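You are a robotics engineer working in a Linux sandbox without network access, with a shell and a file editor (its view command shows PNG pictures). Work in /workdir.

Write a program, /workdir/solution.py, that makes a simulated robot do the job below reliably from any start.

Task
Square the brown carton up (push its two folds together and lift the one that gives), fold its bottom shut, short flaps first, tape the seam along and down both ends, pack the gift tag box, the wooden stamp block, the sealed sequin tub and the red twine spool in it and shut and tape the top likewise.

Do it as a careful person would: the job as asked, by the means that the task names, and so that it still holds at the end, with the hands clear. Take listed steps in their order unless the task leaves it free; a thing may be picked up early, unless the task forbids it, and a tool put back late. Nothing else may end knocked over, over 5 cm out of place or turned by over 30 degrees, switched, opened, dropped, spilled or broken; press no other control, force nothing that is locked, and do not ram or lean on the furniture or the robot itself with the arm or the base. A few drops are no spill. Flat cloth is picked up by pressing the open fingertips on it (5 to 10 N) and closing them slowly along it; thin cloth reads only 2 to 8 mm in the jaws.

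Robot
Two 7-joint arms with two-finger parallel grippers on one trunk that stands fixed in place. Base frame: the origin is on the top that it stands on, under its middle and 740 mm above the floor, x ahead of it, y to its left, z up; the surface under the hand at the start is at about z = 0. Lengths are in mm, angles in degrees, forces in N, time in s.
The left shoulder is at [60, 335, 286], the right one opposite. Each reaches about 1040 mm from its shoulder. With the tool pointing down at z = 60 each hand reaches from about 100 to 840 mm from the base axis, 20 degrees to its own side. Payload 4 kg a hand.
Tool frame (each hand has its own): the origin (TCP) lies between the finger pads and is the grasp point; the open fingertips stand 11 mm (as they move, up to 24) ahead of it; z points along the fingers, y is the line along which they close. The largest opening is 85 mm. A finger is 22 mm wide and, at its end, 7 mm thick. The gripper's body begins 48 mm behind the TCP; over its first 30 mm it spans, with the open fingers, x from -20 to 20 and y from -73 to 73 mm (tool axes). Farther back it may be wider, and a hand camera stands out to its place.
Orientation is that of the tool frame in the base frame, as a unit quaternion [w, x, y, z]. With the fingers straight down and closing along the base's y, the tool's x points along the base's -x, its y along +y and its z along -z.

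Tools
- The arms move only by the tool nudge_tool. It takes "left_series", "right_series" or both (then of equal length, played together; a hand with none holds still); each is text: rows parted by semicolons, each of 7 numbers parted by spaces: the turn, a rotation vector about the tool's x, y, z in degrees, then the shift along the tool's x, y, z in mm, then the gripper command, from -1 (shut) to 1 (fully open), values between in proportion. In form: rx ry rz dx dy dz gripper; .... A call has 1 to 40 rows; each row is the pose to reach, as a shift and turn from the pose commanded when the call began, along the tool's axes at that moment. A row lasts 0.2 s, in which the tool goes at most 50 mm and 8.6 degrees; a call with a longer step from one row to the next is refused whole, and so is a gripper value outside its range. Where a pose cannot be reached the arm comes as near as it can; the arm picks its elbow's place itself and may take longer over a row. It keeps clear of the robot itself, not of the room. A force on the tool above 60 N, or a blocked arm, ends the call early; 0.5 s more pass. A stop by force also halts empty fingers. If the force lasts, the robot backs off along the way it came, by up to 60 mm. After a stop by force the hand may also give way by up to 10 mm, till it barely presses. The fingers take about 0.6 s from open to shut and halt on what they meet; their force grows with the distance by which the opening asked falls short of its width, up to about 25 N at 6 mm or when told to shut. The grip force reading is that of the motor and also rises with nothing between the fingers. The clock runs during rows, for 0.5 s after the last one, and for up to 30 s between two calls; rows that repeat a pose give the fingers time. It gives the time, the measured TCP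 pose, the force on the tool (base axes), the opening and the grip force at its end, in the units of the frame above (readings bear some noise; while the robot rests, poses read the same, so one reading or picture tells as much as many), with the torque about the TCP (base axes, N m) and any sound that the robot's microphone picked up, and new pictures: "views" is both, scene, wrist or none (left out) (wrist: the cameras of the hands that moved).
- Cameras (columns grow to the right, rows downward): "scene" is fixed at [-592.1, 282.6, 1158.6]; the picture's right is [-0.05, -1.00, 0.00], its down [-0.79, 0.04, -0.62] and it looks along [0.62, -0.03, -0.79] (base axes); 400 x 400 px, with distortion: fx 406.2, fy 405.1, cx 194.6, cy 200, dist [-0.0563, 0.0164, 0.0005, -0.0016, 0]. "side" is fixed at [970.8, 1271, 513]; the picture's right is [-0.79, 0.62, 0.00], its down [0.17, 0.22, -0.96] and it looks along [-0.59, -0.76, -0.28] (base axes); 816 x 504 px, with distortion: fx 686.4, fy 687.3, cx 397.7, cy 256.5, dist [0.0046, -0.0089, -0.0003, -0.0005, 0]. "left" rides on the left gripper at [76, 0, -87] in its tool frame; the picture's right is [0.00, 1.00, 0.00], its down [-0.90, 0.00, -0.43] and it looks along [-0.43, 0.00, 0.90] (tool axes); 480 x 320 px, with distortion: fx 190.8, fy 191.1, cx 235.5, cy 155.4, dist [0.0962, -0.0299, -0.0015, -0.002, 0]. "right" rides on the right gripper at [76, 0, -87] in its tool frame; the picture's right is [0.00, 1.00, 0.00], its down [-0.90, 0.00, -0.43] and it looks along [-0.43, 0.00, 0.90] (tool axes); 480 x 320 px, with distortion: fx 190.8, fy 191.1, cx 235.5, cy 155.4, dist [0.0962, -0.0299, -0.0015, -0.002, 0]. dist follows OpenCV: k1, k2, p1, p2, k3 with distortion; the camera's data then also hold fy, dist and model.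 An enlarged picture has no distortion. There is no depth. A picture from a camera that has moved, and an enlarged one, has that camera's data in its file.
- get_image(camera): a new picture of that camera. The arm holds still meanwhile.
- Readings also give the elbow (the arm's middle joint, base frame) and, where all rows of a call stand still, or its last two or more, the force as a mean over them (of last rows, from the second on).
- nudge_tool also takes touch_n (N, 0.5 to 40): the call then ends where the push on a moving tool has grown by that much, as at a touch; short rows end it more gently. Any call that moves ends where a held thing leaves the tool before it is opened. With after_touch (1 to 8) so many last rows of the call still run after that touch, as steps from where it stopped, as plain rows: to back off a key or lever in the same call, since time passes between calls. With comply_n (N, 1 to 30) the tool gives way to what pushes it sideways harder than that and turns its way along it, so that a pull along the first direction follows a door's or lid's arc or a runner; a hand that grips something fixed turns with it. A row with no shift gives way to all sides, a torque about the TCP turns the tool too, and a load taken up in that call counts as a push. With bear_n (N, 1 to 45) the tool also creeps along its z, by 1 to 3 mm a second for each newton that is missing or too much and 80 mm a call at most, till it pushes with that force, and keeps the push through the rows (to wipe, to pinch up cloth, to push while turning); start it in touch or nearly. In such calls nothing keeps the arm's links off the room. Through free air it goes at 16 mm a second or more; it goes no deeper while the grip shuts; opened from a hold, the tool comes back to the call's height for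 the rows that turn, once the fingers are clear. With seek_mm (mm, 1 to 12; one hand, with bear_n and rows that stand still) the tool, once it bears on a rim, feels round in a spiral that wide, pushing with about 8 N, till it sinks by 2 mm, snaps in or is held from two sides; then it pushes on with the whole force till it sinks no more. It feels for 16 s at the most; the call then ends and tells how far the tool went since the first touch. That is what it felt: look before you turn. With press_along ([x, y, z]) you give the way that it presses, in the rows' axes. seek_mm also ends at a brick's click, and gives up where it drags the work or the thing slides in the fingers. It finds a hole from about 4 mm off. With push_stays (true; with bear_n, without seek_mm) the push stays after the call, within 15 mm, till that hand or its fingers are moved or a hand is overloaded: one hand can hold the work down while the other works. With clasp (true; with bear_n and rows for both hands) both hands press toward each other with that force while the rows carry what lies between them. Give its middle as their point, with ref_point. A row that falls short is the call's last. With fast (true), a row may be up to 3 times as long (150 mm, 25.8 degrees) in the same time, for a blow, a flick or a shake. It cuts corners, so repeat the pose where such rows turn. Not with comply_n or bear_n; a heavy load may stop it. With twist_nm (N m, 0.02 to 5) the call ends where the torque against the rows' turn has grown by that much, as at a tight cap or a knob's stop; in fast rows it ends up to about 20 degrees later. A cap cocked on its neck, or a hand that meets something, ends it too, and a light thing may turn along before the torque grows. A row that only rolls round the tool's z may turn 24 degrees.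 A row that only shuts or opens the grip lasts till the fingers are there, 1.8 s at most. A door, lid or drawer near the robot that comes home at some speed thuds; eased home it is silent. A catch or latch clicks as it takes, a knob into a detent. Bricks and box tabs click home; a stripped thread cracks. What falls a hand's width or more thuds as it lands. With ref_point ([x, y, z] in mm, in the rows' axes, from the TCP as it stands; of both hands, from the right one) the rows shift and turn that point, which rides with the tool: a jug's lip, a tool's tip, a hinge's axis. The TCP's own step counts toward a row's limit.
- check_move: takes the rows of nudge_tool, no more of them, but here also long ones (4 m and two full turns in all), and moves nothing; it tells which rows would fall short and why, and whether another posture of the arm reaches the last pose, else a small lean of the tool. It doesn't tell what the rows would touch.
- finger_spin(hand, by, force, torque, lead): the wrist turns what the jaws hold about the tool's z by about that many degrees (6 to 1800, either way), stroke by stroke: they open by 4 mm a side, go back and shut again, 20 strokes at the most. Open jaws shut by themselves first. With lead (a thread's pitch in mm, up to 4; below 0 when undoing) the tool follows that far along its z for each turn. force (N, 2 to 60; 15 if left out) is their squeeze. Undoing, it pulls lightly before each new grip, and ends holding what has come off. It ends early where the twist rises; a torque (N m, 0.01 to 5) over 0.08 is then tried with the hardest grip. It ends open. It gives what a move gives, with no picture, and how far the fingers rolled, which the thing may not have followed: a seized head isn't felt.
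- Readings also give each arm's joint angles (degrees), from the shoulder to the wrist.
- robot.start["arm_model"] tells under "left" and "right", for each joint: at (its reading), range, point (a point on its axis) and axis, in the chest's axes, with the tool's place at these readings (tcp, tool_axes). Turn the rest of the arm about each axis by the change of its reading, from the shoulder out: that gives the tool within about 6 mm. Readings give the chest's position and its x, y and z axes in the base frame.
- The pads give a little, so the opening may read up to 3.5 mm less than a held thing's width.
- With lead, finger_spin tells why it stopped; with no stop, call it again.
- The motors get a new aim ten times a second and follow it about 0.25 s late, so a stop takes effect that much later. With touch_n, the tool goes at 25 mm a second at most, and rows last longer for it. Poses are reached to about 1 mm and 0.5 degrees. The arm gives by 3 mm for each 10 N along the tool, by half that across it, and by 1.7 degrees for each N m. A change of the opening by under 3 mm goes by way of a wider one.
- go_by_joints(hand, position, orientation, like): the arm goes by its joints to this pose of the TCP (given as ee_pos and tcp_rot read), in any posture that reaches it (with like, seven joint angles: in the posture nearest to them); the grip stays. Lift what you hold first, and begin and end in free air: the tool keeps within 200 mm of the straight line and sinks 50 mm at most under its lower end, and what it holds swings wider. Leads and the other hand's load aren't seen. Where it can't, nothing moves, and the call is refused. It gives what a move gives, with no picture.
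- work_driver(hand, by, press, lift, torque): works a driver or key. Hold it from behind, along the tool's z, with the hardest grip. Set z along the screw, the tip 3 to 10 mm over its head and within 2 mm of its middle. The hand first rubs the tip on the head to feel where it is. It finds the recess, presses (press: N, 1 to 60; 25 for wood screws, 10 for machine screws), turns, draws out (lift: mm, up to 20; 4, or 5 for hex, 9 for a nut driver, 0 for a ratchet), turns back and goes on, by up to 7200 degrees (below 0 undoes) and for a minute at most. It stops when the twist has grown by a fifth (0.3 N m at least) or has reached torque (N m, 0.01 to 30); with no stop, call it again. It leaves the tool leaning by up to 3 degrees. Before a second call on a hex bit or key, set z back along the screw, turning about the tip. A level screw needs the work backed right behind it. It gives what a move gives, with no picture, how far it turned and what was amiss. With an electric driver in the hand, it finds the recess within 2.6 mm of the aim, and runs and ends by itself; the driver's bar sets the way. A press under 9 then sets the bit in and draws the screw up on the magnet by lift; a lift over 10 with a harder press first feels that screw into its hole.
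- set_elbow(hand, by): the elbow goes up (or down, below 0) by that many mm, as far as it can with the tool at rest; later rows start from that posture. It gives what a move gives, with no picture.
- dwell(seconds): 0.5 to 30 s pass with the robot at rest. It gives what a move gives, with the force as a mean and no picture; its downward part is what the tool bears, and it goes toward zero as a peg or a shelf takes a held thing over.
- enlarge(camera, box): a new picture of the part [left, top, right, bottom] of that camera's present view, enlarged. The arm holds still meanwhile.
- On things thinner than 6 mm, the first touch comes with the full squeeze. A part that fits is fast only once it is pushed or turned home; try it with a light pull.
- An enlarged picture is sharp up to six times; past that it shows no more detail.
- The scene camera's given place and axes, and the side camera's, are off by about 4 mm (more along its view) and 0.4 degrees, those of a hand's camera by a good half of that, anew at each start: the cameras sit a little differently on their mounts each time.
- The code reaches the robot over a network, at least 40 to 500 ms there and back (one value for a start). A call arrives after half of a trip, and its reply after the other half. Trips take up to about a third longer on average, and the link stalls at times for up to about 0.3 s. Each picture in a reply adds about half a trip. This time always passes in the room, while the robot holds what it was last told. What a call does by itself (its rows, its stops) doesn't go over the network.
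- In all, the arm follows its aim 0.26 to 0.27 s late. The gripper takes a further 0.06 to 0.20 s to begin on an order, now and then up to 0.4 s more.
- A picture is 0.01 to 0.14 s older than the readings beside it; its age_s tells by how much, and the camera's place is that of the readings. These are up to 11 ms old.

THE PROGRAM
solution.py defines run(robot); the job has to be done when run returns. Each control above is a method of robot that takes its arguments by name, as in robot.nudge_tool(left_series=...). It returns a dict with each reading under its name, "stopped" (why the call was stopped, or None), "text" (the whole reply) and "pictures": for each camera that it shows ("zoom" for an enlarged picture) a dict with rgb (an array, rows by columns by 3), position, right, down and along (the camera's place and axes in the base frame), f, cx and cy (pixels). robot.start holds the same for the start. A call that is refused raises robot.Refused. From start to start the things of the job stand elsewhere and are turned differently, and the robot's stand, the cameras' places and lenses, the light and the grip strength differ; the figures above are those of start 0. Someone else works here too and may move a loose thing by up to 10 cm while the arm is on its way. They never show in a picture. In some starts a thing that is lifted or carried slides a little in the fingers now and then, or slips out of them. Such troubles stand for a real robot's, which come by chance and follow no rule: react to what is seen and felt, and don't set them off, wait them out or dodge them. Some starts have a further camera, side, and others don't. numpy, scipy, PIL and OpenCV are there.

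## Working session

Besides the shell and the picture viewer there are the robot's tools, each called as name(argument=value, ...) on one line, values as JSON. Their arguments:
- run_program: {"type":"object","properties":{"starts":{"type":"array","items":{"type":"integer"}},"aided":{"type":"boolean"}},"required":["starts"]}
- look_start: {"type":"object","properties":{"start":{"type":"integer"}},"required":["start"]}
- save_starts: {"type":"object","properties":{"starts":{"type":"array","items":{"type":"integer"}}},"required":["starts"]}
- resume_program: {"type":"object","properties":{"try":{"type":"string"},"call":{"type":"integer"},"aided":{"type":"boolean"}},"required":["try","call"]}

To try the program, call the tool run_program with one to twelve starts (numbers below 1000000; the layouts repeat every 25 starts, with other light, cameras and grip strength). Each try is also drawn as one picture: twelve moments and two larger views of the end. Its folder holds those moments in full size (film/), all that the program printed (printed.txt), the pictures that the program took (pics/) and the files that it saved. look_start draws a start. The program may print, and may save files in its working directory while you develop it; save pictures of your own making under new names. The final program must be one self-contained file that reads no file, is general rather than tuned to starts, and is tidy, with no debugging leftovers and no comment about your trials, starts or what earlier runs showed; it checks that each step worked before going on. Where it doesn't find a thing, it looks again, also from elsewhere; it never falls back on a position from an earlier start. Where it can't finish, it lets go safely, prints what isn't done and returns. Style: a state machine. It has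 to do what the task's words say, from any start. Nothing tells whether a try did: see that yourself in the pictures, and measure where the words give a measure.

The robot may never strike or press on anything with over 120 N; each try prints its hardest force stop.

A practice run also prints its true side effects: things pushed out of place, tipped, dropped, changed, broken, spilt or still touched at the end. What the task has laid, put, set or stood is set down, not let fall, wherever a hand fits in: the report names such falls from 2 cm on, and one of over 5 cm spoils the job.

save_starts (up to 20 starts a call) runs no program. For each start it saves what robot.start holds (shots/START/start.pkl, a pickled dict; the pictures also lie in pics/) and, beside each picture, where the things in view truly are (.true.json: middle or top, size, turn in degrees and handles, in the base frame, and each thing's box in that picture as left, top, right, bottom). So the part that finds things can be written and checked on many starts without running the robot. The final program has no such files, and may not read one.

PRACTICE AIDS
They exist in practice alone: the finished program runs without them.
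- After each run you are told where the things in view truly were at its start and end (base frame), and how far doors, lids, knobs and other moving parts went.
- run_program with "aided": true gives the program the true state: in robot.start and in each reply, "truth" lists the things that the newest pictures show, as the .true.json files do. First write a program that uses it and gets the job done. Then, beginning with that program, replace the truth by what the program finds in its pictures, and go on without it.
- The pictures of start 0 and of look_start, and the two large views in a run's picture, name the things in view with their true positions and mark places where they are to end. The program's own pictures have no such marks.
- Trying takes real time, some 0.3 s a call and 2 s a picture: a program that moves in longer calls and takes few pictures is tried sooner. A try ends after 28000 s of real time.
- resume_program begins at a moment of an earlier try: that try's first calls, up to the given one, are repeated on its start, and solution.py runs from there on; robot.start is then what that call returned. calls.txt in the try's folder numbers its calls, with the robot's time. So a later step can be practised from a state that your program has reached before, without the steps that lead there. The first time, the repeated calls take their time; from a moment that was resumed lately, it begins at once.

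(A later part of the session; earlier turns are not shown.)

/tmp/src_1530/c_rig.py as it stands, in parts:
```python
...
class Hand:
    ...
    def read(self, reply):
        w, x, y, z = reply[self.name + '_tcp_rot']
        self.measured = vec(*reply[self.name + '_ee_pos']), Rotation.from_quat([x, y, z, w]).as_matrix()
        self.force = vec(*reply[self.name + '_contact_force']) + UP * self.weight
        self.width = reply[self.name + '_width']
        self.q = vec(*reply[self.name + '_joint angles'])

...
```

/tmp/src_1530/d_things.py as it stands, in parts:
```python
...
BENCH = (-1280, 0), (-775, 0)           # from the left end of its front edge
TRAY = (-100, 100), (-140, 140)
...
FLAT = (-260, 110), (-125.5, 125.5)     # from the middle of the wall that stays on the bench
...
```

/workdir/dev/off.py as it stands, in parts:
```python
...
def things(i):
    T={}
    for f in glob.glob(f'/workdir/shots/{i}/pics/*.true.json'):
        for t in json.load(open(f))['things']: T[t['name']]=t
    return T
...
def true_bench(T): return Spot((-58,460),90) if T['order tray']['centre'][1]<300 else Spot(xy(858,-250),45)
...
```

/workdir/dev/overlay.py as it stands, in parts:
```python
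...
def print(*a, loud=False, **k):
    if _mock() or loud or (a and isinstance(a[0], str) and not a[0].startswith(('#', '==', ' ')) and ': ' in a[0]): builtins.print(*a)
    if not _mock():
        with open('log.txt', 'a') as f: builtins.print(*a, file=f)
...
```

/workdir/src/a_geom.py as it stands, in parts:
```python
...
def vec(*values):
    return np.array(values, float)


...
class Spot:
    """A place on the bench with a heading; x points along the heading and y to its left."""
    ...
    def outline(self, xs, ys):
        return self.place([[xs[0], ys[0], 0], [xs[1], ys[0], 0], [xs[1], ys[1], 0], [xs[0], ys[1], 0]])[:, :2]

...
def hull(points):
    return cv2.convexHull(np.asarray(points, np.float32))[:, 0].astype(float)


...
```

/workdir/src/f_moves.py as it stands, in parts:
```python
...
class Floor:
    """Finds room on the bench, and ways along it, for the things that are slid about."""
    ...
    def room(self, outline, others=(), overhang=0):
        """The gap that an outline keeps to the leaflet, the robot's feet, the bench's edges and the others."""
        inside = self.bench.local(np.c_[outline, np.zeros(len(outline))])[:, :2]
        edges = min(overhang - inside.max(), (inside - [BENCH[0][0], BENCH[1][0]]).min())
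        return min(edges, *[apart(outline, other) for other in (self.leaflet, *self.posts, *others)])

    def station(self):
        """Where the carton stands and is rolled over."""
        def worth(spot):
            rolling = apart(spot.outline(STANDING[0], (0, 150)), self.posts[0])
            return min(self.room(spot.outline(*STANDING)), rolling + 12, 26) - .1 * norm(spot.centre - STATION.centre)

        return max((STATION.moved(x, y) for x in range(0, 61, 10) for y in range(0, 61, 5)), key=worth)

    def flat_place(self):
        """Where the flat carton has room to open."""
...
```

```bash
cd /workdir && cat src/g_job.py
```

```text
# ---------------------------------------------------------------------------------------------- the job

class Job:
    """The state machine. Each state is a method that returns the name of the next one."""

    TRIES = 4

    def __init__(self, robot):
        self.rig = Rig(robot)
        self.left, self.right = self.rig.left, self.rig.right
        self.bench = self.leaflet = self.station = self.flat_place = None
        self.tray = self.tray_home = self.tray_parking = self.gun = self.gun_home = self.carton = None
        self.items = {}
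        self.stance = 'flat'
        self.done = []

    def run(self, state='survey'):
        failures = {}
        while state:
            try:
                state = self.enter(state)
            except Trouble as trouble:
                failures[state] = failures.get(state, 0) + 1
                print(f'{state}: {trouble}')
                self.let_go()
                if failures[state] >= self.TRIES:
                    print('Given up. Done:', self.done)
                    return

    def enter(self, state):
        return getattr(self, state)()

    # ------------------------------------------------------------------ looking

    def furnish(self):
        """Tells the planner where things were last seen."""
        scenery = self.rig.scenery = {}
        if self.bench:
            scenery['room'] = room_solids(self.bench)
        if self.leaflet:
            scenery['leaflet'] = leaflet_solids(self.leaflet)
        if self.carton and self.stance in STANCES:
            scenery['carton'] = carton_solids(self.carton, self.stance)
        if self.gun:
            scenery['gun'] = gun_solids(self.gun)
        for item in ITEMS:
            if item.name in self.items:
                scenery[item.name] = item_solids(item, self.items[item.name])

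    def look(self, what, views, find):
        """Looks for a thing with the left hand's camera. Each of the views is a choice of poses; all are tried."""
        for poses in views:
            view, _ = self.rig.best(self.left, [[pose] for pose in poses], enough=30)
            self.rig.travel(self.left, view)
            found = find(self.rig.picture('left'))
            if found:
                return found
        raise Trouble(f'cannot find the {what}')

    def views_of(self, target, height, side=None):
        """Views down on target: first from the side that the camera is on, then from others and from higher up."""
        side = bearing(self.left.pose[1][:, 0]) if side is None else side
        return [[view_from(target, height + lift, side + first + turn) for turn in (0, 45, -45, 90, -90, 135, -135, 180)]
                for first, lift in ((0, 0), (90, 80), (-90, 140))]

    def look_at_flat(self):
        self.carton = self.look('flat carton', self.views_of(self.carton.at(-60), 380),
                                lambda view: find_flat(view, self.carton))
        return self.carton

    def look_at_carton(self, shut=False):
        self.rest(self.right)
        middle, _, top = STANCES[self.stance]
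        target = self.carton.at(z=middle + LID if shut else top)
        self.carton = self.look('carton', self.views_of(target, 290),
                                lambda view: find_carton(view, self.carton, self.stance, shut))
        self.furnish()
        return self.carton

    def look_at_tray(self):
        self.tray, self.items = self.look('tray', self.views_of(self.tray.centre, 380),
                                          lambda view: find_tray(view, self.tray))
        self.furnish()
        return self.tray

    def look_at_gun(self):
        grip = (*gun_grip_pose(self.gun), 52)
        views = [[shifted(grip, UP * height - self.gun.x * back) for back in (30, 70, 110)] for height in (190, 270)]
        self.gun = self.look('tape gun', views, lambda view: find_gun(view, self.gun))
        self.furnish()
        return self.gun

    # ------------------------------------------------------------------ small moves

    def rest(self, hand):
        """Takes the hand out of the way, to its own side of the work, unless it is there."""
        side = 1 if hand is self.left else -1
        out = self.station.x * side
        position = self.station.at(side * 290, 0, 310)
        if (hand.pose[0] - position) @ out < -60 or hand.pose[0][2] < 200:
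            orientations = [leaning(out, 15) @ rot(UP, spin) for spin in range(0, 360, 45)]
            orientations.sort(key=lambda orientation: norm(turn_between(hand.pose[1], orientation)))
            self.rig.travel(hand, self.rig.best(hand, [[(position, each)] for each in orientations], enough=35)[0])

    def rise(self, hand, by):
        self.rig.go(hand, shifted(hand.pose, UP * by))

    def feel_bench(self, hand, pose):
        """Lowers the fingertips to the bench under the pose, and leaves them just over it."""
        self.rig.go(hand, shifted(pose, UP * 8))
        if not self.rig.go(hand, shifted(pose, UP * -14), touch_n=2):
            raise Trouble('the fingertips do not meet the bench')
        self.rig.go(hand, shifted(hand.measured, UP * 1.5))

    def press(self, hand, direction, force, stiffness):
        """Shifts the hand along direction till it pushes with about that force. Gives the shift."""
        total = 0.0
        for _ in range(6):
            missing = force + hand.force @ direction
            if abs(missing) < .2 * force:
                return total
            step = np.clip(missing / stiffness, -6, 6)
            pose = shifted(hand.pose, direction * step)
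            self.rig.go(hand, pose, pose, pose, mm=3)
            total += step
        if -hand.force @ direction < .5 * force:
            raise Trouble(f'the {hand.name} hand meets nothing to press on')
        return total

    def hold_down(self, hand, force):
        """Leaves the hand pressing down with that force while the other one works."""
        self.rig.go(hand, *[hand.pose] * 8, bear_n=force, press_along=(-UP @ hand.pose[1]).tolist(), push_stays=True)
        if hand.force[2] < .6 * force:
            raise Trouble(f'the {hand.name} hand has no hold on the carton')

    def let_go(self):
        for hand in (self.left, self.right):
            try:
                self.rise(hand, 60)
            except Trouble as trouble:
                print(trouble)

    # ------------------------------------------------------------------ states: getting ready

    def survey(self):
        self.rise(self.left, 380 - self.left.pose[0][2])
        self.bench, self.leaflet, self.carton, self.tray, self.items, self.gun = self.look(
            'things on the bench', self.views_of(vec(230, 170, 0), 520, side=135), find_layout)
        self.furnish()
        self.tray_home = self.tray
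        self.station, self.flat_place = choose_station(self.bench, self.leaflet, self.left.chain.base)
        self.tray_parking = choose_parking(self.tray, self.station, self.bench, self.leaflet, self.left.chain.base)
        return 'clear_tray'

    def clear_tray(self):
        if not self.tray.near(self.tray_parking, 12, 8):
            self.slide_tray(self.tray_parking)
            return 'clear_tray'
        return 'place_flat'

    def slide_tray(self, goal):
        """Pinches the tray's rim and slides the tray to goal."""
        rig, hand = self.rig, self.left
        tray = self.look_at_tray()
        if tray.near(goal, 12, 8):
            return
        way = unit(tray.local(goal.centre) + 1e-6)
        half_x, half_y = TRAY[0][1] - 2, TRAY[1][1] - 2
        rim = [(side * half_x, y, 90) for side in (1, -1) for y in np.linspace(-110, 110, 9)]
        rim += [(x, side * half_y, 0) for side in (1, -1) for x in np.linspace(-70, 70, 5)]
        rim.sort(key=lambda point: abs(point[0] * way[1] - point[1] * way[0]) - .2 * (point[:2] @ way[:2]))
        solids = [solid for name in self.items for solid in rig.scenery[name]]
        fingers = hand_balls(24)
        choices = []
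        for x, y, turn in rim:
            for flip in (0, 180):
                here, there = [fingertips_at(spot.at(x, y, TRAY_FLOOR + 1.5), leaning(heading(spot.yaw + turn + flip), 0))
                               for spot in (tray, goal)]
                centres = here[0] + fingers[:, :3] @ here[1].T
                if all((solid.distance(centres) - fingers[:, 3]).min() > 3 for solid in solids):
                    choices.append([(here[0] + UP * 110, here[1], 24), (*here[:2], 24), there, shifted(there, UP * 110)])
        (above, here, there, _), _ = rig.best(hand, choices[:12], ignoring=tuple(self.items))
        rig.travel(hand, [above, here, there], ignoring=tuple(self.items))
        rig.go(hand, shifted(here, UP * 15))
        rig.go(hand, here, mm=5)
        rig.grip(hand, SHUT)
        rig.go(hand, there, mm=12, deg=3)
        rig.grip(hand, 24)
        self.rise(hand, 110)
        self.tray = goal
        self.items = {name: Spot(goal.place(tray.local(spot.centre)), spot.yaw + goal.yaw - tray.yaw)
                      for name, spot in self.items.items()}
        self.furnish()
        self.look_at_tray()

    def place_flat(self):
        """Slides the flat carton, under the right hand's open fingertips, to where there is room to open it."""
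        rig, hand = self.rig, self.right
        flat, goal = self.look_at_flat(), self.flat_place
        if flat.near(goal, 10, 3):
            return 'square_up'
        self.rest(self.left)
        choices = []
        for x, turn in itertools.product((-60, -30, 0), (0, -45, -90, 45)):
            here, there = [fingertips_at(spot.at(x, 0, 8), leaning(heading(spot.yaw + turn), 0), OPEN) for spot in (flat, goal)]
            choices.append([shifted(here, UP * 130), here, there, shifted(there, UP * 130)])
        poses, _ = rig.best(hand, choices)
        _, here, there, _ = poses
        rig.travel(hand, poses)
        rig.go(hand, shifted(here, UP * 12))
        if not rig.go(hand, shifted(here, UP * -8), touch_n=6):
            raise Trouble('the fingertips do not meet the carton')
        rig.go(hand, *[hand.pose] * 4, bear_n=10)
        rig.go(hand, shifted(there, UP * (hand.pose[0][2] - there[0][2])), mm=15, deg=3, bear_n=10)
        self.rise(hand, 130)
        self.carton = goal
        self.rest(hand)
        return 'place_flat'

    # ------------------------------------------------------------------ states: the carton

    def square_up(self):
        """Pushes the folds together, lifts the one that gives and folds the carton past square, as it springs back."""
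        rig, left, right, flat = self.rig, self.left, self.right, self.carton
        route = [(0, 0), (40, 0), (58, 20), (90, 38), (FOLD_PAST, FOLD_PAST - 88)]
        outline_poses = [fold_poses(flat, *angles) for angles in route]
        for hand, side, poses in zip((left, right), (1, -1), zip(*outline_poses)):
            rig.travel(hand, [shifted(poses[0], flat.x * side * 14 + UP * 130), *poses], ignoring=('other arm',))
        start = outline_poses[0]
        for hand, side, pose in zip((left, right), (1, -1), start):
            self.feel_bench(hand, shifted(pose, flat.x * side * 14))
        rig.go(left, shifted(left.pose, flat.x * -14), mm=6)
        if not rig.go(right, shifted(right.pose, flat.x * 40), touch_n=6):
            raise Trouble('the fingertips do not meet the fold')
        low = right.pose
        rig.go(right, *[low] * 10, shifted(low, UP * 54), mm=3, bear_n=33, press_along=(flat.x @ low[1]).tolist())
        flat = flat.moved(x=BITE)

        def follow(*corners):
            angles = np.concatenate([np.linspace(a, b, int(np.abs(np.subtract(b, a)).max() / 4) + 2)[1:]
                                     for a, b in zip(corners, corners[1:])])
            rig.move(dict(zip((left, right), zip(*[fold_poses(flat, *each, BITE) for each in angles]))))

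        follow((22, 0), route[1])
        if -right.force @ flat.x > 24:
            raise Trouble('the fold did not give')
        follow(*route[1:])
        if -right.force @ flat.x < 5:
            raise Trouble('the carton has slipped from between the hands')
        rig.wait(6)
        follow(route[-1], (116, 36))
        lowering = [fold_poses(flat, 116, tipped)[0] for tipped in sweep(34, 1, 3)]
        rig.move({left: lowering, right: steps(right.pose, shifted(right.pose, flat.x * -50), len(lowering))})
        rig.go(left, shifted(left.pose, flat.x * 25 + UP * 15), shifted(left.pose, flat.x * 60 + UP * 180), mm=25)
        self.carton, self.stance = flat, 'tube'
        self.furnish()
        return 'roll'

    def roll(self):
        """Lifts the carton between the fingertips and turns it a quarter turn about its length by spinning both hands."""
        rig, hands = self.rig, (self.left, self.right)
        carton, goal = self.look_at_carton('bottom' in self.done and self.stance == 'bottom up'), self.station
        after = {'tube': 'bottom up', 'bottom up': 'on its side', 'on its side': 'upright'}[self.stance]
        low, high, down = STANCES[self.stance][0], 168, STANCES[after][0]
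        plans = []
        for index, hand in enumerate(hands):
            def plan(first, index=index):
                def poses(gap):
                    stops = [(carton, low + 110, first, 30), (carton, low, first, 18), (carton, low, first, gap),
                             (goal, high, first, gap)]
                    stops += [(goal, high, spin, gap) for spin in sweep(first, first + SPIN, 8)[1:]]
                    stops += [(goal, down + 15, first + SPIN, gap), (goal, down - 3, first + SPIN, gap),
                              (goal, down - 3, first + SPIN, 20), (goal, down + 110, first + SPIN, 40)]
                    return [clasp_poses(*stop)[index] for stop in stops]
                return poses

            windows = [plan(first) for first in (-40, -25, -55, -70)]
            poses, number = rig.best(hand, [window(0) for window in windows], ignoring=('carton', 'other arm'))
            rig.travel(hand, poses, ignoring=('carton', 'other arm'))
            plans.append(windows[number])

        def play(first, last, gap, **options):
            rig.move({hand: plan(gap)[first:last] for hand, plan in zip(hands, plans)}, **options)

        def squeeze():
            return (self.left.force - self.right.force) @ carton.x / 2

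        play(1, 2, 0)
        gap = -1.0
        for _ in range(5):
            play(2, 3, gap, mm=5)
            if squeeze() > 6.5:
                break
            gap -= min(3.0, (8 - squeeze()) / 2)
        else:
            raise Trouble('the hands find no hold on the carton')
        print('gap', gap, squeeze())
        play(3, -4, gap, mm=15)
        print('squeeze', squeeze())
        play(-4, -3, gap, mm=15)
        play(-3, -1, gap, mm=5)
        play(-1, None, gap)
        self.carton, self.stance = goal, after
        self.furnish()
        return {'bottom up': 'fold_short', 'on its side': 'roll', 'upright': 'pack'}[after]

    def fold_short(self):
        """Folds both short flaps in at once, so that the carton stays where it is."""
        rig, hands = self.rig, (self.left, self.right)
        carton, middle = self.look_at_carton(), STANCES[self.stance][0]
        paths = {}
        for hand, side in zip(hands, (1, -1)):
            choices = [short_flap_poses(carton, middle, side, spin, SHORT_FLAP_PAST[self.stance]) for spin in (0, 45, -45, 90, -90)]
            choices = [[shifted(poses[0], UP * 70), *poses] for poses in choices]
            paths[hand], _ = rig.best(hand, choices, ignoring=('carton', 'other arm'))
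            rig.travel(hand, paths[hand], ignoring=('carton', 'other arm'))
        rig.move(paths, mm=20)
        if min(hand.force[2] for hand in hands) < 1.2:
            raise Trouble('a short flap is not under the fingers')
        snap('short')
        rig.wait(7)
        rig.move({hand: [shifted(hand.pose, UP * 50 + carton.x * side * 15), shifted(hand.pose, UP * 120 + carton.x * side * 90)]
                  for hand, side in zip(hands, (1, -1))}, mm=20)
        return 'fold_long'

    def fold_long(self):
        """The left hand holds the short flaps down till the right has folded a long flap over them; then the other."""
        rig, left, right = self.rig, self.left, self.right
        carton, middle = self.look_at_carton(), STANCES[self.stance][0]
        above, astride = astride_pose(carton, middle, 105), astride_pose(carton, middle, -10)
        rig.travel(left, [above, astride], ignoring=('carton',))
        rig.go(left, astride_pose(carton, middle, 45))
        rig.go(left, astride, mm=10)
        snap('astride')

        choices = []
        for x, lean, camera in itertools.product((-55, -75), (-115, -150), (-90, 90)):
            orientation = leaning(heading(carton.yaw + lean), 16, camera=heading(carton.yaw + camera))
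            edge = edge_poses(carton, middle, x, orientation)
            choices.append([shifted(edge[0], UP * 40), *edge, *long_flap_poses(carton, middle, -1, x, orientation, 55, 68)])
        poses, _ = rig.best(right, choices, ignoring=('carton',), enough=12)
        rig.travel(right, poses, ignoring=('carton', 'other arm'))
        edge, over = poses[1:-4], poses[-4:]
        rig.go(right, shifted(edge[0], UP * 10))
        if not rig.go(right, shifted(edge[0], UP * -10), touch_n=3):
            raise Trouble('the fingertips miss the edge of the back flap')
        sink = right.pose[0][2] - edge[0][0][2] + -self.press(right, -UP, 12, 2.5)
        print('sink', sink)
        for a, b in ((0, 4), (4, 8), (8, 20)):
            rig.go(right, *[shifted(pose, UP * sink) for pose in edge[a:b]], mm=4)
            snap('back')
        rig.go(right, *over, mm=6)
        snap('back')
        self.rise(left, 115)
        x = carton.local(right.pose[0] + right.pose[1][:, 2] * tip_reach(SHUT))[0]
        rig.go(right, *long_flap_poses(carton, middle, -1, x, right.pose[1], 70, 92))
        self.press(right, -UP, 12, 2)
        snap('back')

        front = long_flap_poses(carton, middle, 1, -5, leaning(carton.x, 25), -26, 92)
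        rig.travel(left, [shifted(front[0], UP * 55), *front], ignoring=('carton', 'other arm'))
        rig.go(left, *front, mm=20)
        self.press(left, -UP, 8, 2)
        snap('front')
        rig.wait(5)
        rig.move({hand: [shifted(hand.pose, UP * 30 + carton.y * side * 25),
                         shifted(hand.pose, UP * 100 + (carton.x * 50 + carton.y * 25) * side)]
                  for hand, side in ((left, 1), (right, -1))}, mm=20)
        return 'hold_seam'

    def hold_seam(self):
        """The right hand presses both long flaps down."""
        rig, hand = self.rig, self.right
        carton, lid = self.look_at_carton(shut=True), STANCES[self.stance][0] + LID
        self.rest(self.left)
        poses = [seam_pose(carton, lid + 100, OPEN), seam_pose(carton, lid, 30), aside_pose(carton, lid + 25),
                 aside_pose(carton, lid)]
        stroke = self.left.chain.swept(STROKE_POSTURE, stroke_poses(carton, lid), np.r_[hand_balls(HANDLE), GUN_IN_HAND])
        rig.travel(hand, poses, ignoring=('carton', 'other arm'), later=[stroke])
        rig.go(hand, seam_pose(carton, lid + 55, OPEN))
        rig.go(hand, *[seam_pose(carton, lid + height, opening)
                       for height, opening in zip(np.linspace(50, -4, 12), np.linspace(OPEN, 34, 12))])
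        self.hold_down(hand, 24)
        return 'take_gun'

    def take_gun(self):
        rig, hand = self.rig, self.left
        gun = self.look_at_gun()
        self.gun_home = self.gun_home or gun
        grip = gun_grip_pose(gun)
        rig.travel(hand, [(grip[0] + UP * 110, grip[1], 52), grip, shifted(grip, UP * 160)], ignoring=('gun',))
        rig.go(hand, shifted(grip, UP * 25))
        rig.go(hand, grip, touch_n=8)
        rig.grip(hand, SHUT)
        if abs(hand.width - HANDLE) > 5:
            rig.grip(hand, 52)
            raise Trouble('the handle is not in the fingers')
        hand.load, hand.weight, self.gun = GUN_IN_HAND, GUN_WEIGHT, None
        self.furnish()
        rig.go(hand, shifted(grip, UP * 160), mm=15)
        return 'tape'

    def tape(self):
        """Runs the gun up one end wall, along the seam and down the other end wall, and cuts the tape."""
        rig, left, right, carton = self.rig, self.left, self.right, self.carton
        lid = STANCES[self.stance][0] + LID
        wall, top = HALF_LENGTH + ROLLER_RADIUS, lid + ROLLER_RADIUS

        def roller(*points, **options):
            return rig.go(left, *[roller_pose(carton, *point) for point in points], **options)

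        rig.travel(left, stroke_poses(carton, lid), ignoring=('carton', 'other arm'), like=STROKE_POSTURE)
        rig.heard.clear()
        roller((-wall - 14, lid - 50, -30))
        if not roller((-wall + 16, lid - 50, -30), touch_n=3):
            raise Trouble('the roller does not meet the carton')
        near = (left.pose[0] - roller_pose(carton, 0, lid - 50, -30)[0]) @ carton.x
        touch = near
        near += self.press(left, carton.x, 8, .8)
        print('wall', touch, near)
        roller((near, lid - 5, -30), (near, top, -26), (near + 9, top, -22), mm=5, deg=2)
        top -= self.press(left, -UP, 10, 3.5)
        roller((-65, top, -10), mm=5, deg=2)
        print('top', top - lid, rig.heard)

        rig.go(right, shifted(right.measured, UP * 25), (*aside_pose(carton, lid + 25)[:2], right.opening))
        rig.grip(right, SHUT)
        rig.go(right, aside_pose(carton, lid - 6), mm=8)
        self.hold_down(right, 24)

        far = near + 2 * wall - 6
        roller((0, top, 0), mm=8, deg=3)
        rig.elbow_to(left, STROKE_ELBOW)
        roller((50, top, 10), (far - 14, top, 40), mm=8, deg=3)
        roller((far - 3, top, 45), (far, lid, 48), (far - 3, lid - 8, 48), mm=4, deg=3)
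        far -= 3
        far -= self.press(left, -carton.x, 9, .9)
        print('far', far, rig.heard)
        roller((far, lid - 65, 48), mm=5)
        roller((far + 4, lid - 65, 28), deg=3)
        print(rig.heard)
        roller((far + 45, lid - 45, 35), (far + 70, lid + 50, 35), mm=20)
        print(rig.heard)
        snap('taped')
        self.rise(right, 90)
        self.done.append('bottom' if self.stance == 'bottom up' else 'top')
        return 'put_gun_back'

    def put_gun_back(self):
        rig, hand, home = self.rig, self.left, self.gun_home
        self.rest(self.right)
        grip = gun_grip_pose(home)
        rig.travel(hand, [shifted(grip, UP * 160), grip], shape=hand_balls(HANDLE))
        rig.go(hand, shifted(grip, UP * 20), mm=25)
        rig.go(hand, shifted(grip, UP * -6), touch_n=5)
        hand.load, hand.weight, self.gun = None, 0.0, home
        rig.grip(hand, 52)
        rig.go(hand, shifted(grip, UP * 110))
        self.furnish()
        return 'make_way' if 'top' in self.done else 'roll'

    # ------------------------------------------------------------------ states: packing and tidying

    def pack(self):
        rig, hand = self.rig, self.left
        item = next((item for item in ITEMS if item.name not in self.done), None)
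        if item is None:
            return 'fold_short'
        carton = self.look_at_carton()
        spot = self.items[item.name]
        spot = self.items[item.name] = self.look(item.name, self.views_of(spot.at(z=item.size[2]), 260),
                                                 lambda view: find_item(view, item, spot))
        self.furnish()
        opening = item.size[1] + 22
        place = leaning(carton.x * np.sign(item.lean), abs(item.lean))
        rest = FLOOR + item.support + item.hold
        above = OPEN_END + LID + item.hold + 30
        inside = [(carton.at(item.place * .6, 0, above), place), (carton.at(item.place * .6, 0, 80 + item.hold), place),
                  (carton.at(item.place, 0, min(rest + 25, 72 + item.hold) if item.place > -50 and item.round else rest + 20), place),
                  (carton.at(item.place, 0, rest), place)]
        period = 30 if item.round else 90 if item.size[0] == item.size[1] else 180
        sides = sorted(spot.yaw + np.arange(0, 360, period), key=lambda side: abs(wrap(side - bearing(place[:, 0]))))
        others = [solid for name in self.items if name != item.name for solid in rig.scenery[name]]
        fingers, choices = hand_balls(opening), []
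        for side in sides:
            pick = spot.at(z=TRAY_FLOOR + item.hold), leaning(heading(side), abs(item.lean)), opening
            centres = pick[0] + fingers[:, :3] @ pick[1].T
            gap = min([(solid.distance(centres) - fingers[:, 3]).min() for solid in others + rig.scenery['carton']])
            choices.append((min(gap, 5), [shifted(pick, UP * 110), pick, shifted(pick, UP * (above - pick[0][2])), *inside]))
        choices.sort(key=lambda choice: -choice[0])
        ignoring = ('carton', *self.items)
        poses, _ = rig.best(hand, [poses for _, poses in choices], ignoring=ignoring)
        rig.travel(hand, poses, ignoring=ignoring)
        rig.go(hand, shifted(poses[1], UP * 25))
        rig.go(hand, poses[1], mm=10)
        rig.grip(hand, SHUT)
        print('width', hand.width)
        if abs(hand.width - item.size[1]) > 6:
            rig.grip(hand, opening)
            raise Trouble(f'the {item.name} is not in the fingers')
        hand.load = vec([0, 0, 0, 30])
        del self.items[item.name]
        self.furnish()
        rig.go(hand, poses[2][:2], inside[0], mm=30)
        rig.go(hand, *inside[1:3], mm=15)
        touched = rig.go(hand, shifted(inside[3], UP * -8), touch_n=4)
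        print('set', touched, hand.measured[0][2] - rest)
        hand.load = None
        rig.grip(hand, item.size[1] + 12)
        rig.go(hand, shifted(hand.pose, UP * 45), *inside[1::-1], mm=25)
        self.done.append(item.name)
        return 'pack'

    def make_way(self):
        """Pushes the finished carton along the bench, off the tray's own place."""
        rig, hand = self.rig, self.left
        if self.tray.near(self.tray_home, 15, 8):
            return 'finish'
        carton = self.look_at_carton(shut=True)
        rim = carton.local(self.tray_home.place(outline(*TRAY)))
        rim = rim[np.abs(rim[:, 1]) < HALF_WIDTH + 25]
        overlap = HALF_LENGTH + 25 - rim[:, 0].min() if len(rim) else 0
        if overlap > 12:
            orientation = leaning(carton.x, 30)
            here, there = [fingertips_at(carton.at(HALF_LENGTH + x, 0, 40), orientation, 75, carton.x) for x in (15, -overlap)]
            poses = [shifted(here, UP * 170 + carton.x * 15), here, there, shifted(there, UP * 170 + carton.x * 30)]
            rig.travel(hand, poses, ignoring=('carton',))
            rig.go(hand, here)
            rig.go(hand, there, mm=10)
            rig.go(hand, shifted(there, carton.x * 15), poses[3])
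            self.carton = carton.moved(x=-overlap)
            self.furnish()
            return 'make_way'
        return 'return_tray'

    def return_tray(self):
        if not self.tray.near(self.tray_home, 15, 8):
            self.slide_tray(self.tray_home)
            return 'return_tray'
        return 'finish'

    def finish(self):
        self.rest(self.left)
        self.rest(self.right)
        print('The carton is packed, shut and taped.')


def run(robot):
    Job(robot).run()
```

```bash
cd /workdir && cat dev/build.py dev/overlay.py dev/dry.py dev/off.py dev/plan.py dev/log.sh dev/mont.py; sed -n 100,127p dev/lib0.py; ls shots runs | head -120
```

```text
#!/usr/bin/env python3
"""build.py [final] [truth] [quiet] [tries=N] [stop=state[:n]] [from=RUN:CALL] [extra=file]"""
import sys, glob, pickle, os, py_compile
os.chdir('/workdir'); A = dict((a.split('=') + [True])[:2] for a in sys.argv[1:])
text = ''.join(open(f).read() for f in sorted(glob.glob('src/[a-z]_*.py')))
if 'final' not in A:
    resume = ''
    if 'from' in A:
        run, call = A['from'].split(':'); d = glob.glob('runs/%s*' % run)[0]; m = sorted(glob.glob('%s/mem%03d_*.pkl' % (d, int(call))), key=os.path.getmtime)[-1]
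        n = d.split('start')[1]; st = [f for f in sorted(glob.glob('runs/*_start%s/start.pkl' % n))][-1]
        resume = pickle.dumps((pickle.load(open(st, 'rb')), pickle.load(open(m, 'rb')))).hex(); print(m)
    stop = (A['stop'].split(':') + [1])[:2] if 'stop' in A else None
    if stop: stop[1] = int(stop[1])
    text += '\nTRUTH, VERBOSE, TRIES, STOP = %r, %r, %d, %r\nRESUME = %r\n' % ('truth' in A, 'quiet' not in A, int(A.get('tries', 4)), stop, resume) + open('dev/overlay.py').read()
    if 'extra' in A: text += open(A['extra']).read()
open('solution.py', 'w').write(text); py_compile.compile('solution.py', doraise=True)


# ================================================================ development overlay
import pickle, os
from PIL import Image
np.set_printoptions(precision=1, suppress=True, linewidth=170)
DEV = dict(n=0, truth={}, shots=0, job=None, t=0, fresh={})
import builtins
def print(*a, loud=False, **k):
    if _mock() or loud or (a and isinstance(a[0], str) and not a[0].startswith(('#', '==', ' ')) and ': ' in a[0]): builtins.print(*a)
    if not _mock():
        with open('log.txt', 'a') as f: builtins.print(*a, file=f)
def uv(p): return vec((p[0]+p[1])/2**.5,(p[0]-p[1])/2**.5,p[2])
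def _note(r):
    if r.get('truth'): DEV['fresh']={t['name']:t for t in r['truth']}; DEV['truth'].update(DEV['fresh'])
_call = Rig.call
def call(self, control, **k):
    DEV['n'] += 1
    r = _call(self, control, **k); _note(r); DEV['t'] = r.get('t', DEV['t'])
    if control in ('nudge_tool', 'go_by_joints', 'dwell', 'set_elbow') and VERBOSE:
        extra = ' | '.join(l for l in r['text'].split('\n') if l and not l.startswith(('t:', 'left_', 'right_', 'chest', 'pictures', 'left joints', 'right joints', 'hardest', 'stops so')))
        extra = extra.replace('the force on the tool changed by as much as was asked', 'touch').split('; the commanded')[0] + (' heard' + extra.split('heard')[1] if 'heard' in extra and '; the commanded' in extra else '')
        for h in (self.left, self.right):
            if h.name + '_series' in k or k.get('hand') == h.name or control == 'dwell':
                print('#%d t%.0f %s %s' % (DEV['n'], DEV['t'], control[0], h.name[0]), uv(h.measured[0]), 'F', uv(h.force), 'w%.0f' % h.width, np.round(h.q).astype(int), 'oF %s' % uv(o.force) if norm((o := self.left if h is self.right else self.right).force) > 2.5 and o.name + '_series' not in k else '', extra[:200]); extra = ''
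    return r
Rig.call = call
def _code(v):
    if isinstance(v, Spot): return ('spot', v.centre.tolist(), v.yaw)
    if isinstance(v, dict): return {k: _code(x) for k, x in v.items()}
    return v
def _decode(v):
    if isinstance(v, tuple) and v and isinstance(v[0], str) and v[0] == 'spot': return Spot(v[1], v[2])
    if isinstance(v, dict): return {k: _decode(x) for k, x in v.items()}
    return v
def brief():
    out = []
    for n, t in sorted(DEV['fresh'].items()):
        if 'now' in t:
            if abs(t['now']) > 1.5 and 'back wall' not in n and 'right wall' not in n: out.append('%s=%g' % (n.replace('brown carton ', '').replace(' flap', '').replace('bottom', 'B').replace('top', 'T'), t['now']))
        elif n == 'brown carton': out.append('carton %s yaw %d tilt %d' % (np.round(uv(t['centre'])).astype(int).tolist(), t['yaw'], t['tilt']))
    print('    truth:', ', '.join(out))
def snap(name, P=None, size=520, cam=None):
    job = DEV['job']; rig = job.rig
    if _mock(): return
    cams = DEV['cams']; cam = cam if cam in cams else 'side' if 'side' in cams else 'scene'; c = cams[cam]
    P = job.station.at(z=130) if P is None else P
    d = P - c['position']; z = d @ c['along']; u = vec(c['cx'] + c['f'] * (d @ c['right']) / z, c['cy'] + c['f'] * (d @ c['down']) / z)
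    H, W = {'scene': (400, 400), 'side': (504, 816)}[cam]; r = min(size / 2 * c['f'] / z, H / 2); a = W / H
    u = np.clip(u, [r * a, r], [W - r * a, H - r])
    p = rig.picture(cam, [u[0] - r * a, u[1] - r, u[0] + r * a, u[1] + r])
    Image.fromarray(p['rgb']).save('s%03d_%s.png' % (DEV['n'], name)); brief()
_enter = Job.enter
def enter(self, state):
    DEV['job'] = self
    memory = dict(state=state, n=DEV['n'], truth=DEV['truth'], job={k: _code(v) for k, v in vars(self).items() if k not in ('rig', 'left', 'right')},
                  hands={h.name: (h.pose, h.opening, h.load, h.weight) for h in (self.left, self.right)})
    if not _mock(): pickle.dump(memory, open('mem%03d_%s.pkl' % (DEV['n'], state), 'wb'))
    print('== %s at call %d, t %.0f' % (state, DEV['n'], DEV['t']))
    DEV['entered'] = DEV.get('entered', []) + [state]
    if STOP and DEV['entered'].count(STOP[0]) >= STOP[1]:
        if self.station: snap('end')
        return None
    return _enter(self, state)
Job.enter = enter
def _keep(kind, view, **k):
    if _mock(): return
    pickle.dump(dict(kind=kind, view=view, truth=DEV['fresh'], all=DEV['truth'], args=_code(k)), open('v%03d_%s.pkl' % (DEV['n'], kind), 'wb'))
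    if kind in ('carton', 'flat'): brief()
def _spot(name, turn=0):
    t = DEV['truth'][name]; return Spot(t['centre'], t['yaw'] + turn)
def _mock(): return DEV.get('mock', False)
def _items(): return {i.name: _spot(i.name) for i in ITEMS if i.name in DEV['truth'] and i.name not in DEV['job'].done}
def _gun():
    t = next((t for n, t in DEV['truth'].items() if 'gun' in n or 'dispenser' in n), None)
    return Spot(t['handles'][0], t['yaw']) if t else Spot((-213, -23), -45)
def true_layout(view):
    bench = Spot((-58, 460), 90) if DEV['truth']['order tray']['centre'][1] < 300 else Spot((608 / 2 ** .5, 1108 / 2 ** .5), 45)
    return bench, _spot('carton leaflet', 180), _spot('brown carton', 180), _spot('order tray'), _items(), _gun()
def true_flat(view, guess): return guess if _mock() else _spot('brown carton', 180)
def true_tray(view, guess): return (guess, DEV['job'].items) if _mock() else (_spot('order tray'), _items())
def true_item(view, item, guess): return guess if _mock() else _spot(item.name)
def true_gun(view, guess): return guess if _mock() else _gun()
def true_carton(view, guess, stance, shut):
    if _mock(): return guess
    t = DEV['truth']['brown carton']; s = Spot(t['centre'], guess.yaw + wrap(t['yaw'] - guess.yaw, 180))
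    shear = 75 * cos(DEV['truth'].get('brown carton left wall', {}).get('now', 90))
    return s.moved(-shear, {'bottom up': -77, 'upright': 77}.get(stance, 0))
def _stub(kind, names):
    real, true = globals().get('find_' + kind), globals()['true_' + kind]
    def find(view, *a):
        _keep(kind, view, **{n: (x.name if isinstance(x, Item) else x) for n, x in zip(names, a)})
        if real is None or TRUTH or _mock(): return true(view, *a)
        return real(view, *a)
    globals()['find_' + kind] = find
for _k, _n in (('layout', ()), ('flat', ('guess',)), ('tray', ('guess',)), ('item', ('item', 'guess')), ('gun', ('guess',)), ('carton', ('guess', 'stance', 'shut'))): _stub(_k, _n)
def run(robot):
    DEV['mock'] = type(robot).__name__ == 'Mock'
    if RESUME:
        start, memory = pickle.loads(bytes.fromhex(RESUME)); robot.start.setdefault('arm_model', start['arm_model'])
        DEV['cams'] = start['pictures']
    else:
        DEV['cams'] = robot.start['pictures']
        if not _mock(): pickle.dump(dict(arm_model=robot.start['arm_model'], pictures={k: {a: b for a, b in c.items() if a != 'rgb'} for k, c in robot.start['pictures'].items()}), open('start.pkl', 'wb'))
    _note(robot.start); job = Job(robot); state = 'survey'
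    if RESUME:
        vars(job).update(_decode(memory['job'])); DEV['n'] = memory['n']; DEV['truth'] = memory['truth']; state = {'fold_shut': 'fold_short'}.get(memory['state'], memory['state'])
        for h in (job.left, job.right): h.pose, h.opening, h.load, h.weight = memory['hands'][h.name]; h.read(robot.start)
        job.furnish()
    Job.TRIES = TRIES
    job.run(state)
    print('== over at call %d, t %.0f' % (DEV['n'], DEV['t']), DEV['entered'][-1], loud=True)
exec(open('/workdir/dev/off.py').read())
TRUTH,VERBOSE,TRIES,STOP,RESUME=True,'-v' in sys.argv,1,None,''
exec(compile(open('/workdir/dev/overlay.py').read(),'overlay','exec'))
import io, contextlib
_move=Rig.move
def move(self,paths,mm=45,deg=8,**o):
    job=DEV['job']
    if 'touch_n' in o:
        h,(p,)=next(iter(paths.items())); share={'tape':.5,'square_up':.35}.get(DEV['entered'][-1],.7)
        _move(self,{h:[(h.pose[0]+(p[0]-h.pose[0])*share,p[1])]},mm,deg); return True
    if 'push_stays' in o: job.right.force=UP*24; return False
    if 'press_along' in o:
        h=job.right; _move(self,{h:[shifted(h.pose,UP*54+job.carton.x*15)]}); return False
    r=_move(self,paths,mm,deg)
    if DEV['entered'][-1]=='roll': job.left.force=job.carton.x*8; job.right.force=-job.carton.x*8
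    if DEV['entered'][-1] in('fold_short','fold_long'): job.left.force=job.right.force=UP*4
    if DEV['entered'][-1]=='square_up': job.right.force=-job.carton.x*8
    return r
Rig.move=move
Job.press=lambda *a: 0.
_grip=Rig.grip
def grip(self,h,o):
    _grip(self,h,o); s=DEV['entered'][-1]
    if o==0 and s=='take_gun': h.width=21
    if o==0 and s=='pack': h.width=next(i for i in ITEMS if i.name not in DEV['job'].done).size[1]
Rig.grip=grip
_trace=Rig.trace; _rate=Rig.rate; LOG=[]
_travel=Rig.travel
def travel(self,h,poses,**k):
    t=self.robot.t; c=self.robot.calls; r=self.rate(h,poses,**k); room=r[0][1] if r else -99
    w=why(self,h,poses,k.get('ignoring',())) if room<12 else ''
    try: _travel(self,h,poses,**k)
    finally:
        if w or self.robot.t-t>14 or '-a' in sys.argv: LOG.append('   %s %s room %.0f t %.0f calls %d %s'%(DEV['entered'][-1],h.name,room,self.robot.t-t,self.robot.calls-c,w))
Rig.travel=travel
Job.let_go=lambda s:None
for i in [int(a) for a in sys.argv[1:] if a.isdigit()]:
    DEV.update(n=0,truth={},entered=[]); LOG.clear(); t=time.time(); out=io.StringIO()
    with contextlib.redirect_stdout(sys.stdout if VERBOSE else out): run(Mock(i))
    L=out.getvalue().split('\n'); j=DEV['job']
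    print(i,'cpu %.0f'%(time.time()-t),'flat',uv(j.flat_place.centre)[:2],j.flat_place.yaw,'tray shift %.0f'%norm(j.tray_parking.centre-j.tray_home.centre),[l for l in L if ': ' in l and 'truth' not in l or 'over' in l or 'short' in l]); print('\n'.join(LOG),flush=True)
import sys, glob, json, pickle, time
for _f in sorted(glob.glob('/workdir/src/[a-z]_*.py')): exec(compile(open(_f).read(), _f, 'exec'))
np.set_printoptions(precision=1, suppress=True, linewidth=170)
def xy(u,v,z=0): return vec((u+v)/2**.5,(u-v)/2**.5,z)
def uv(p): return vec((p[0]+p[1])/2**.5,(p[0]-p[1])/2**.5,p[2])
def start(i): return pickle.load(open(f'/workdir/shots/{i}/start.pkl','rb'))
def things(i):
    T={}
    for f in glob.glob(f'/workdir/shots/{i}/pics/*.true.json'):
        for t in json.load(open(f))['things']: T[t['name']]=t
    return T
class Mock:
    class Refused(Exception): pass
    def __init__(s, i):
        s.start=start(i); s.start['truth']=list(things(i).values()); s.ch={n:Chain(s.start,n) for n in('left','right')}
        s.q={n:vec(*s.start[n+'_joint angles']) for n in s.ch}; s.w={n:85. for n in s.ch}; s.t=0; s.mock=True; s.calls=0
    def reply(s,**k):
        r=dict(t=s.t,stopped=None,text='',pictures={}); r.update(k); s.calls+=1
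        for n in s.ch:
            p,R,P,A=s.ch[n].forward(s.q[n]); x,y,z,w=Rotation.from_matrix(R[0]).as_quat()
            r.update({n+'_ee_pos':p[0].tolist(),n+'_tcp_rot':[w,x,y,z],n+'_contact_force':[0,0,0],n+'_ft_torque':[0,0,0],n+'_width':s.w[n],n+'_finger_force':0,n+'_joint angles':s.q[n].tolist()})
        return r
    def nudge_tool(s,**k):
        text=''
        for n in s.ch:
            if n+'_series' in k:
                p0,R0=[x[0] for x in s.ch[n].forward(s.q[n])[:2]]; rows=k[n+'_series'].split(';')
                for row in rows:
                    v=np.array(row.split(),float)
                    q,ok=s.ch[n].follow((p0+R0@v[3:6],R0@Rotation.from_rotvec(np.radians(v[:3])).as_matrix()),s.q[n],14); s.q[n]=q[0]; s.w[n]=(v[6]+1)*42.5
                    if not ok[0] or s.ch[n].slack(q)[0]<-3: text='short by 20 mm and 0 degrees '+n+str(np.round(q[0]))
        s.t+=.2*len(rows)+.7
        if text: print(text)
        return s.reply(text=text)
    def go_by_joints(s,hand,position,orientation,like=None):
        w,x,y,z=orientation; s.q[hand]=s.ch[hand].follow((vec(*position),Rotation.from_quat([x,y,z,w]).as_matrix()),vec(*like),12)[0][0]; s.t+=2
        return s.reply()
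    def set_elbow(s,hand,by):
        ch=s.ch[hand]; p,R,P,A=ch.forward(s.q[hand]); pose=(p[0],R[0]); z=P[0,3,2]+by
        for _ in range(60):
            _,_,P,A=ch.forward(s.q[hand]); J=np.c_[np.cross(A[0],pose[0]-P[0])/300,A[0]].T; n=np.linalg.svd(J)[2][-1]*2
            c=[ch.follow(pose,s.q[hand]+k*n,3)[0][0] for k in (1,-1,0)]; s.q[hand]=min(c,key=lambda q:abs(ch.forward(q)[2][0,3,2]-z)+1e3*(ch.slack(q)<0))
        return s.reply()
    def dwell(s,seconds): s.t+=seconds; return s.reply()
    def get_image(s,camera): return s.reply(pictures={camera:s.start['pictures'][camera]})
    def enlarge(s,camera,box): return s.reply(pictures={'zoom':s.start['pictures'][camera]})
def true_bench(T): return Spot((-58,460),90) if T['order tray']['centre'][1]<300 else Spot(xy(858,-250),45)
def mock_rig(i):
    rig=Rig(Mock(i)); T=things(i); t=T['carton leaflet']
    rig.scenery={'room':room_solids(true_bench(T)),'leaflet':leaflet_solids(Spot(t['centre'],t['yaw']+180))}
    return rig
def why(rig,hand,poses,ignoring=(),shape=None):
    r=rig.rate(hand,poses,ignoring,shape)
    if not r: return 'none'
    q,room=max(r,key=lambda x:x[1]); q0=q; ch=hand.chain; obs=rig.obstacles(hand,('bench',*ignoring)); worst=(1e9,)
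    if shape is None: shape=hand.shape(max((p[2] for p in poses if len(p)>2),default=None))
    tr=track(poses)
    for k,p in enumerate(tr):
        q,_=ch.follow(p,q,5); G=ch.gaps(q,shape,obs)[:,0]; o,b=np.unravel_index(G.argmin(),G.shape)
        worst=min(worst,(G.min(),([x.name for x in obs]+['own'])[o]+' ball %d step %d/%d'%(b,k,len(tr))))
        j=np.minimum(q-ch.limits[:,0],ch.limits[:,1]-q)[0]*[1,1,1,4,1,1,1]; worst=min(worst,(j.min()*2.5,'joint %d step %d/%d'%(j.argmin()+1,k,len(tr))))
    return '%.0f %s %s'%(room,worst[1],np.round(q0).astype(int))
exec(open('/workdir/dev/off.py').read())
from PIL import Image, ImageDraw
S=.24; W,H=320,250; im=Image.new('RGB',(W*5,H*5),'white'); d=ImageDraw.Draw(im)
for i in range(25):
    T=things(i); ox,oy=i%5*W,i//5*H; bench=true_bench(T); t0=time.time()
    def px(p): q=bench.local(vec(p[0],p[1],0)); return (ox+(q[0]+1290)*S,oy+H-40+q[1]*S)
    def poly(P,c): d.polygon([px(p) for p in P],outline=c)
    poly(bench.outline(*BENCH),'gray')
    sp=lambda n,t=0: Spot(T[n]['centre'],T[n]['yaw']+t)
    F=Floor(bench,sp('carton leaflet',180),[vec(60,335,0),vec(60,-335,0)]); tray,flat=sp('order tray'),sp('brown carton',180)
    for P in (F.leaflet,*F.posts): poly(P,'black')
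    st,fl=F.station(),F.flat_place()
    work=[hull(np.r_[flat.outline(*FLAT),fl.outline(*FLAT)]),fl.outline((0,150),(-130,130)),st.outline((-150,150),(-90,140))]
    pk=F.nearest_free(TRAY,tray,work,520); w1=F.way(TRAY,tray,pk,[flat.outline(*FLAT),*F.posts]); w2=F.way(FLAT,flat,fl,[pk.outline(*TRAY)])
    end=F.nearest_free(STANDING,st,[hull(np.r_[tray.outline(*TRAY),pk.outline(*TRAY)])],520); w3=F.way(STANDING,st,end,[pk.outline(*TRAY),*F.posts])
    for s in w1[4:5]: poly(s.outline(*TRAY),'#ccf')
    for s in w2[4:5]: poly(s.outline(*FLAT),'#fdb')
    poly(tray.outline(*TRAY),'blue'); poly(flat.outline(*FLAT),'orange'); poly(st.outline(*STANDING),'red'); poly(fl.outline(*FLAT),'magenta'); poly(pk.outline(*TRAY),'cyan'); poly(end.outline(*STANDING),'green')
    d.text((ox+3,oy+3),str(i),fill='black')
    g=lambda sh,w,os: min(apart(s.outline(*sh),o) for s in w for o in os)
    print(i,'st',uv(st.centre)[:2].round(),'%.0f'%F.room(st.outline(*STANDING)),'flat',uv(fl.centre)[:2].round(),fl.yaw,'%.0f'%F.room(fl.outline(*FLAT),overhang=30),'park %.0f %.0f'%(norm(pk.centre-tray.centre),pk.yaw-tray.yaw),'ways %.0f %.0f %.0f'%(g(TRAY,w1,[F.leaflet,flat.outline(*FLAT),*F.posts]),g(FLAT,w2,[F.leaflet,pk.outline(*TRAY)]),g(STANDING,w3,[F.leaflet,*F.posts])),'end %.0f'%norm(end.centre-st.centre),'cpu %.1f'%(time.time()-t0))
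im.save('/workdir/dev/m.png')
#!/bin/bash
# log.sh [dir] [n]: the last n lines of a log, without the elbow moves
d=${1:-$(ls -d /workdir/runs/* | tail -1)}; [ -d "$d" ] || d=/workdir/runs/$d
grep -v '^#[0-9]* t[0-9]* g ' $d/log.txt | sed 's/  */ /g; s/\[ /[/g; s/ \]/]/g; s/stopped in row/row/; s/ (\(left\|right\) hand)//' | tail -n ${2:-60} | cut -c1-150
import sys
from PIL import Image, ImageDraw
def mont(files,out,cols=3,scale=1.0,label=True):
    ims=[Image.open(f).convert('RGB') for f in files]
    if scale!=1: ims=[i.resize((int(i.width*scale),int(i.height*scale)),Image.LANCZOS) for i in ims]
    w=max(i.width for i in ims);h=max(i.height for i in ims)
    rows=(len(ims)+cols-1)//cols
    W=Image.new('RGB',(w*min(cols,len(ims)),h*rows))
    for k,i in enumerate(ims):
        W.paste(i,((k%cols)*w,(k//cols)*h))
        if label: ImageDraw.Draw(W).text(((k%cols)*w+3,(k//cols)*h+3),files[k].split('/')[-1],fill=(255,255,0))
    W.save(out)
if __name__=='__main__':
    mont(sys.argv[3:],'/workdir/dev/m.png',int(sys.argv[1]),float(sys.argv[2]))
    def zoom_at(s, cam, P, size, name=None):
        c = s.cams.get(cam) if cam in ('scene', 'side') else None
        if c is None: c = s.pic(cam)
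        u = project(c, P); d = np.dot(P - c['position'], c['along']); r = size / 2 * c['f'] / d
        H, W = {'scene': (400, 400), 'side': (504, 816)}.get(cam, (320, 480)); a = W / H
        r = min(r, H / 2); u = np.clip(u, [r * a, r], [W - r * a, H - r])
        return s.pic(cam, name, [u[0] - r * a, u[1] - r, u[0] + r * a, u[1] + r])

def project(c, P):
    d = np.asarray(P, float) - c['position']
    z = d @ c['along']; x = d @ c['right'] / z; y = d @ c['down'] / z
    if c.get('dist') is not None:
        k1, k2, p1, p2, k3 = c['dist']; r2 = x * x + y * y; f = 1 + k1 * r2 + k2 * r2 ** 2 + k3 * r2 ** 3
        x, y = x * f + 2 * p1 * x * y + p2 * (r2 + 2 * x * x), y * f + p1 * (r2 + 2 * y * y) + 2 * p2 * x * y
    return np.stack([c['cx'] + c['f'] * x, c['cy'] + c.get('fy', c['f']) * y], -1)
def ray(c, uv):
    uv = np.asarray(uv, float); K = np.array([[c['f'], 0, c['cx']], [0, c.get('fy', c['f']), c['cy']], [0, 0, 1]])
    n = cv2.undistortPoints(uv.reshape(-1, 1, 2), K, c.get('dist')).reshape(uv.shape)
    return n[..., :1] * c['right'] + n[..., 1:] * c['down'] + c['along']
def on_level(c, uv, z):
    d = ray(c, uv); return c['position'] + d * ((z - c['position'][2]) / d[..., 2:])
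def cam_pose(target, dist, az, tilt=0):
    """tool pose whose camera looks at target; az: heading of the picture's up"""
    al = unit(-UP * math.cos(math.radians(tilt)) + heading(az) * math.sin(math.radians(tilt)))
    C = frame(al, x=heading(az))           # x = picture's up
    R = C @ rot([0, 1, 0], 25.5)
    return np.asarray(target, float) - al * dist - R @ V(76, 0, -87), R

runs:
004_start6
005_start3
006_start3
007_start3
008_start3
009_start0
009_start11
009_start4
010_start3
011_start3
012_start3
013_start3
014_start3
015_start3
016_start10
017_start10
018_start10
019_start10
020_start13
021_start13
022_start13
023_start13
024_start13
025_start13
026_start13
027_start13
028_start13
029_start13
030_start13
031_start13
032_start13
033_start13
034_start13
035_start13
036_start13
037_start13
038_start13
039_start13
040_start13
041_start13
042_start13
043_start13
044_start13
045_start0
045_start13
045_start7
046_start0
046_start13
047_start13
048_start13
049_start13
050_start13
051_start13
052_start13
053_start13
054_start13
055_start13
056_start13
057_start13
058_start13
059_start13
060_start13

shots:
0
1
10
11
12
13
14
15
16
17
18
19
2
20
21
22
23
24
25
26
3
31
4
5
50
56
6
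7
8
9
```

```bash
cd /workdir && python3 - <<'E'
exec(open('/workdir/dev/off.py').read())
for i in (6,23):
    T=things(i); bench=true_bench(T)
    sp=lambda n,t=0: Spot(T[n]['centre'],T[n]['yaw']+t)
    F=Floor(bench,sp('carton leaflet',180),[vec(60,335,0),vec(60,-335,0)]); tray,flat=sp('order tray'),sp('brown carton',180)
    st,fl=F.station(),F.flat_place()
    print(tray.centre,tray.yaw,flat.centre,flat.yaw,st.centre,fl.centre,fl.yaw,F.room(fl.outline(*FLAT),overhang=30),F.room(tray.outline(*TRAY),overhang=25))
    print(F.leaflet, bench.outline(*BENCH))
    work=[hull(np.r_[flat.outline(*FLAT),fl.outline(*FLAT)]),fl.outline((0,150),(-130,130)),st.outline((-150,150),(-90,140))]
    best=[]
    for x in range(400,720,10):
      for y in range(-100,460,10):
        for t in range(-90,90,10):
            s=Spot((x,y),tray.yaw+t); best.append((F.room(s.outline(*TRAY),work,25),x,y,t))
    print(sorted(best)[-5:])
E
```

```text
[286. 244.   0.] -143.0 [ 165. -130.    0.] 80.0 [314. 280.   0.] [314. 280.   0.] 45.0 42.76785241961164 21.369866949277636
[[ 530.7 -432.1]
 [ 581.9  -15.3]
 [ 391.3    8.1]
 [ 340.1 -408.7]] [[ 717. -820.]
 [ 717.  460.]
 [ -58.  460.]
 [ -58. -820.]]
[(np.float64(0.24715666625763788), 570, 170, -60), (np.float64(0.5143505468366811), 560, 150, -60), (np.float64(0.9414427056975114), 580, 140, -50), (np.float64(1.119407122438247), 580, 130, -50), (np.float64(3.2347213474896535), 600, 140, -40)]
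[299. 255.   0.] 174.0 [ 151. -161.    0.] 96.0 [314. 280.   0.] [314. 280.   0.] 45.0 42.76785241961164 80.3140883216763
[[ 545.6 -395.5]
 [ 458.2   15.4]
 [ 270.4  -24.5]
 [ 357.8 -435.4]] [[ 717. -820.]
 [ 717.  460.]
 [ -58.  460.]
 [ -58. -820.]]
[(np.float64(14.280650719624418), 590, 80, 10), (np.float64(15.48974502942633), 590, 40, 10), (np.float64(16.82252154780207), 590, 70, 10), (np.float64(17.477688649839934), 590, 50, 10), (np.float64(17.477688649839934), 590, 60, 10)]
```

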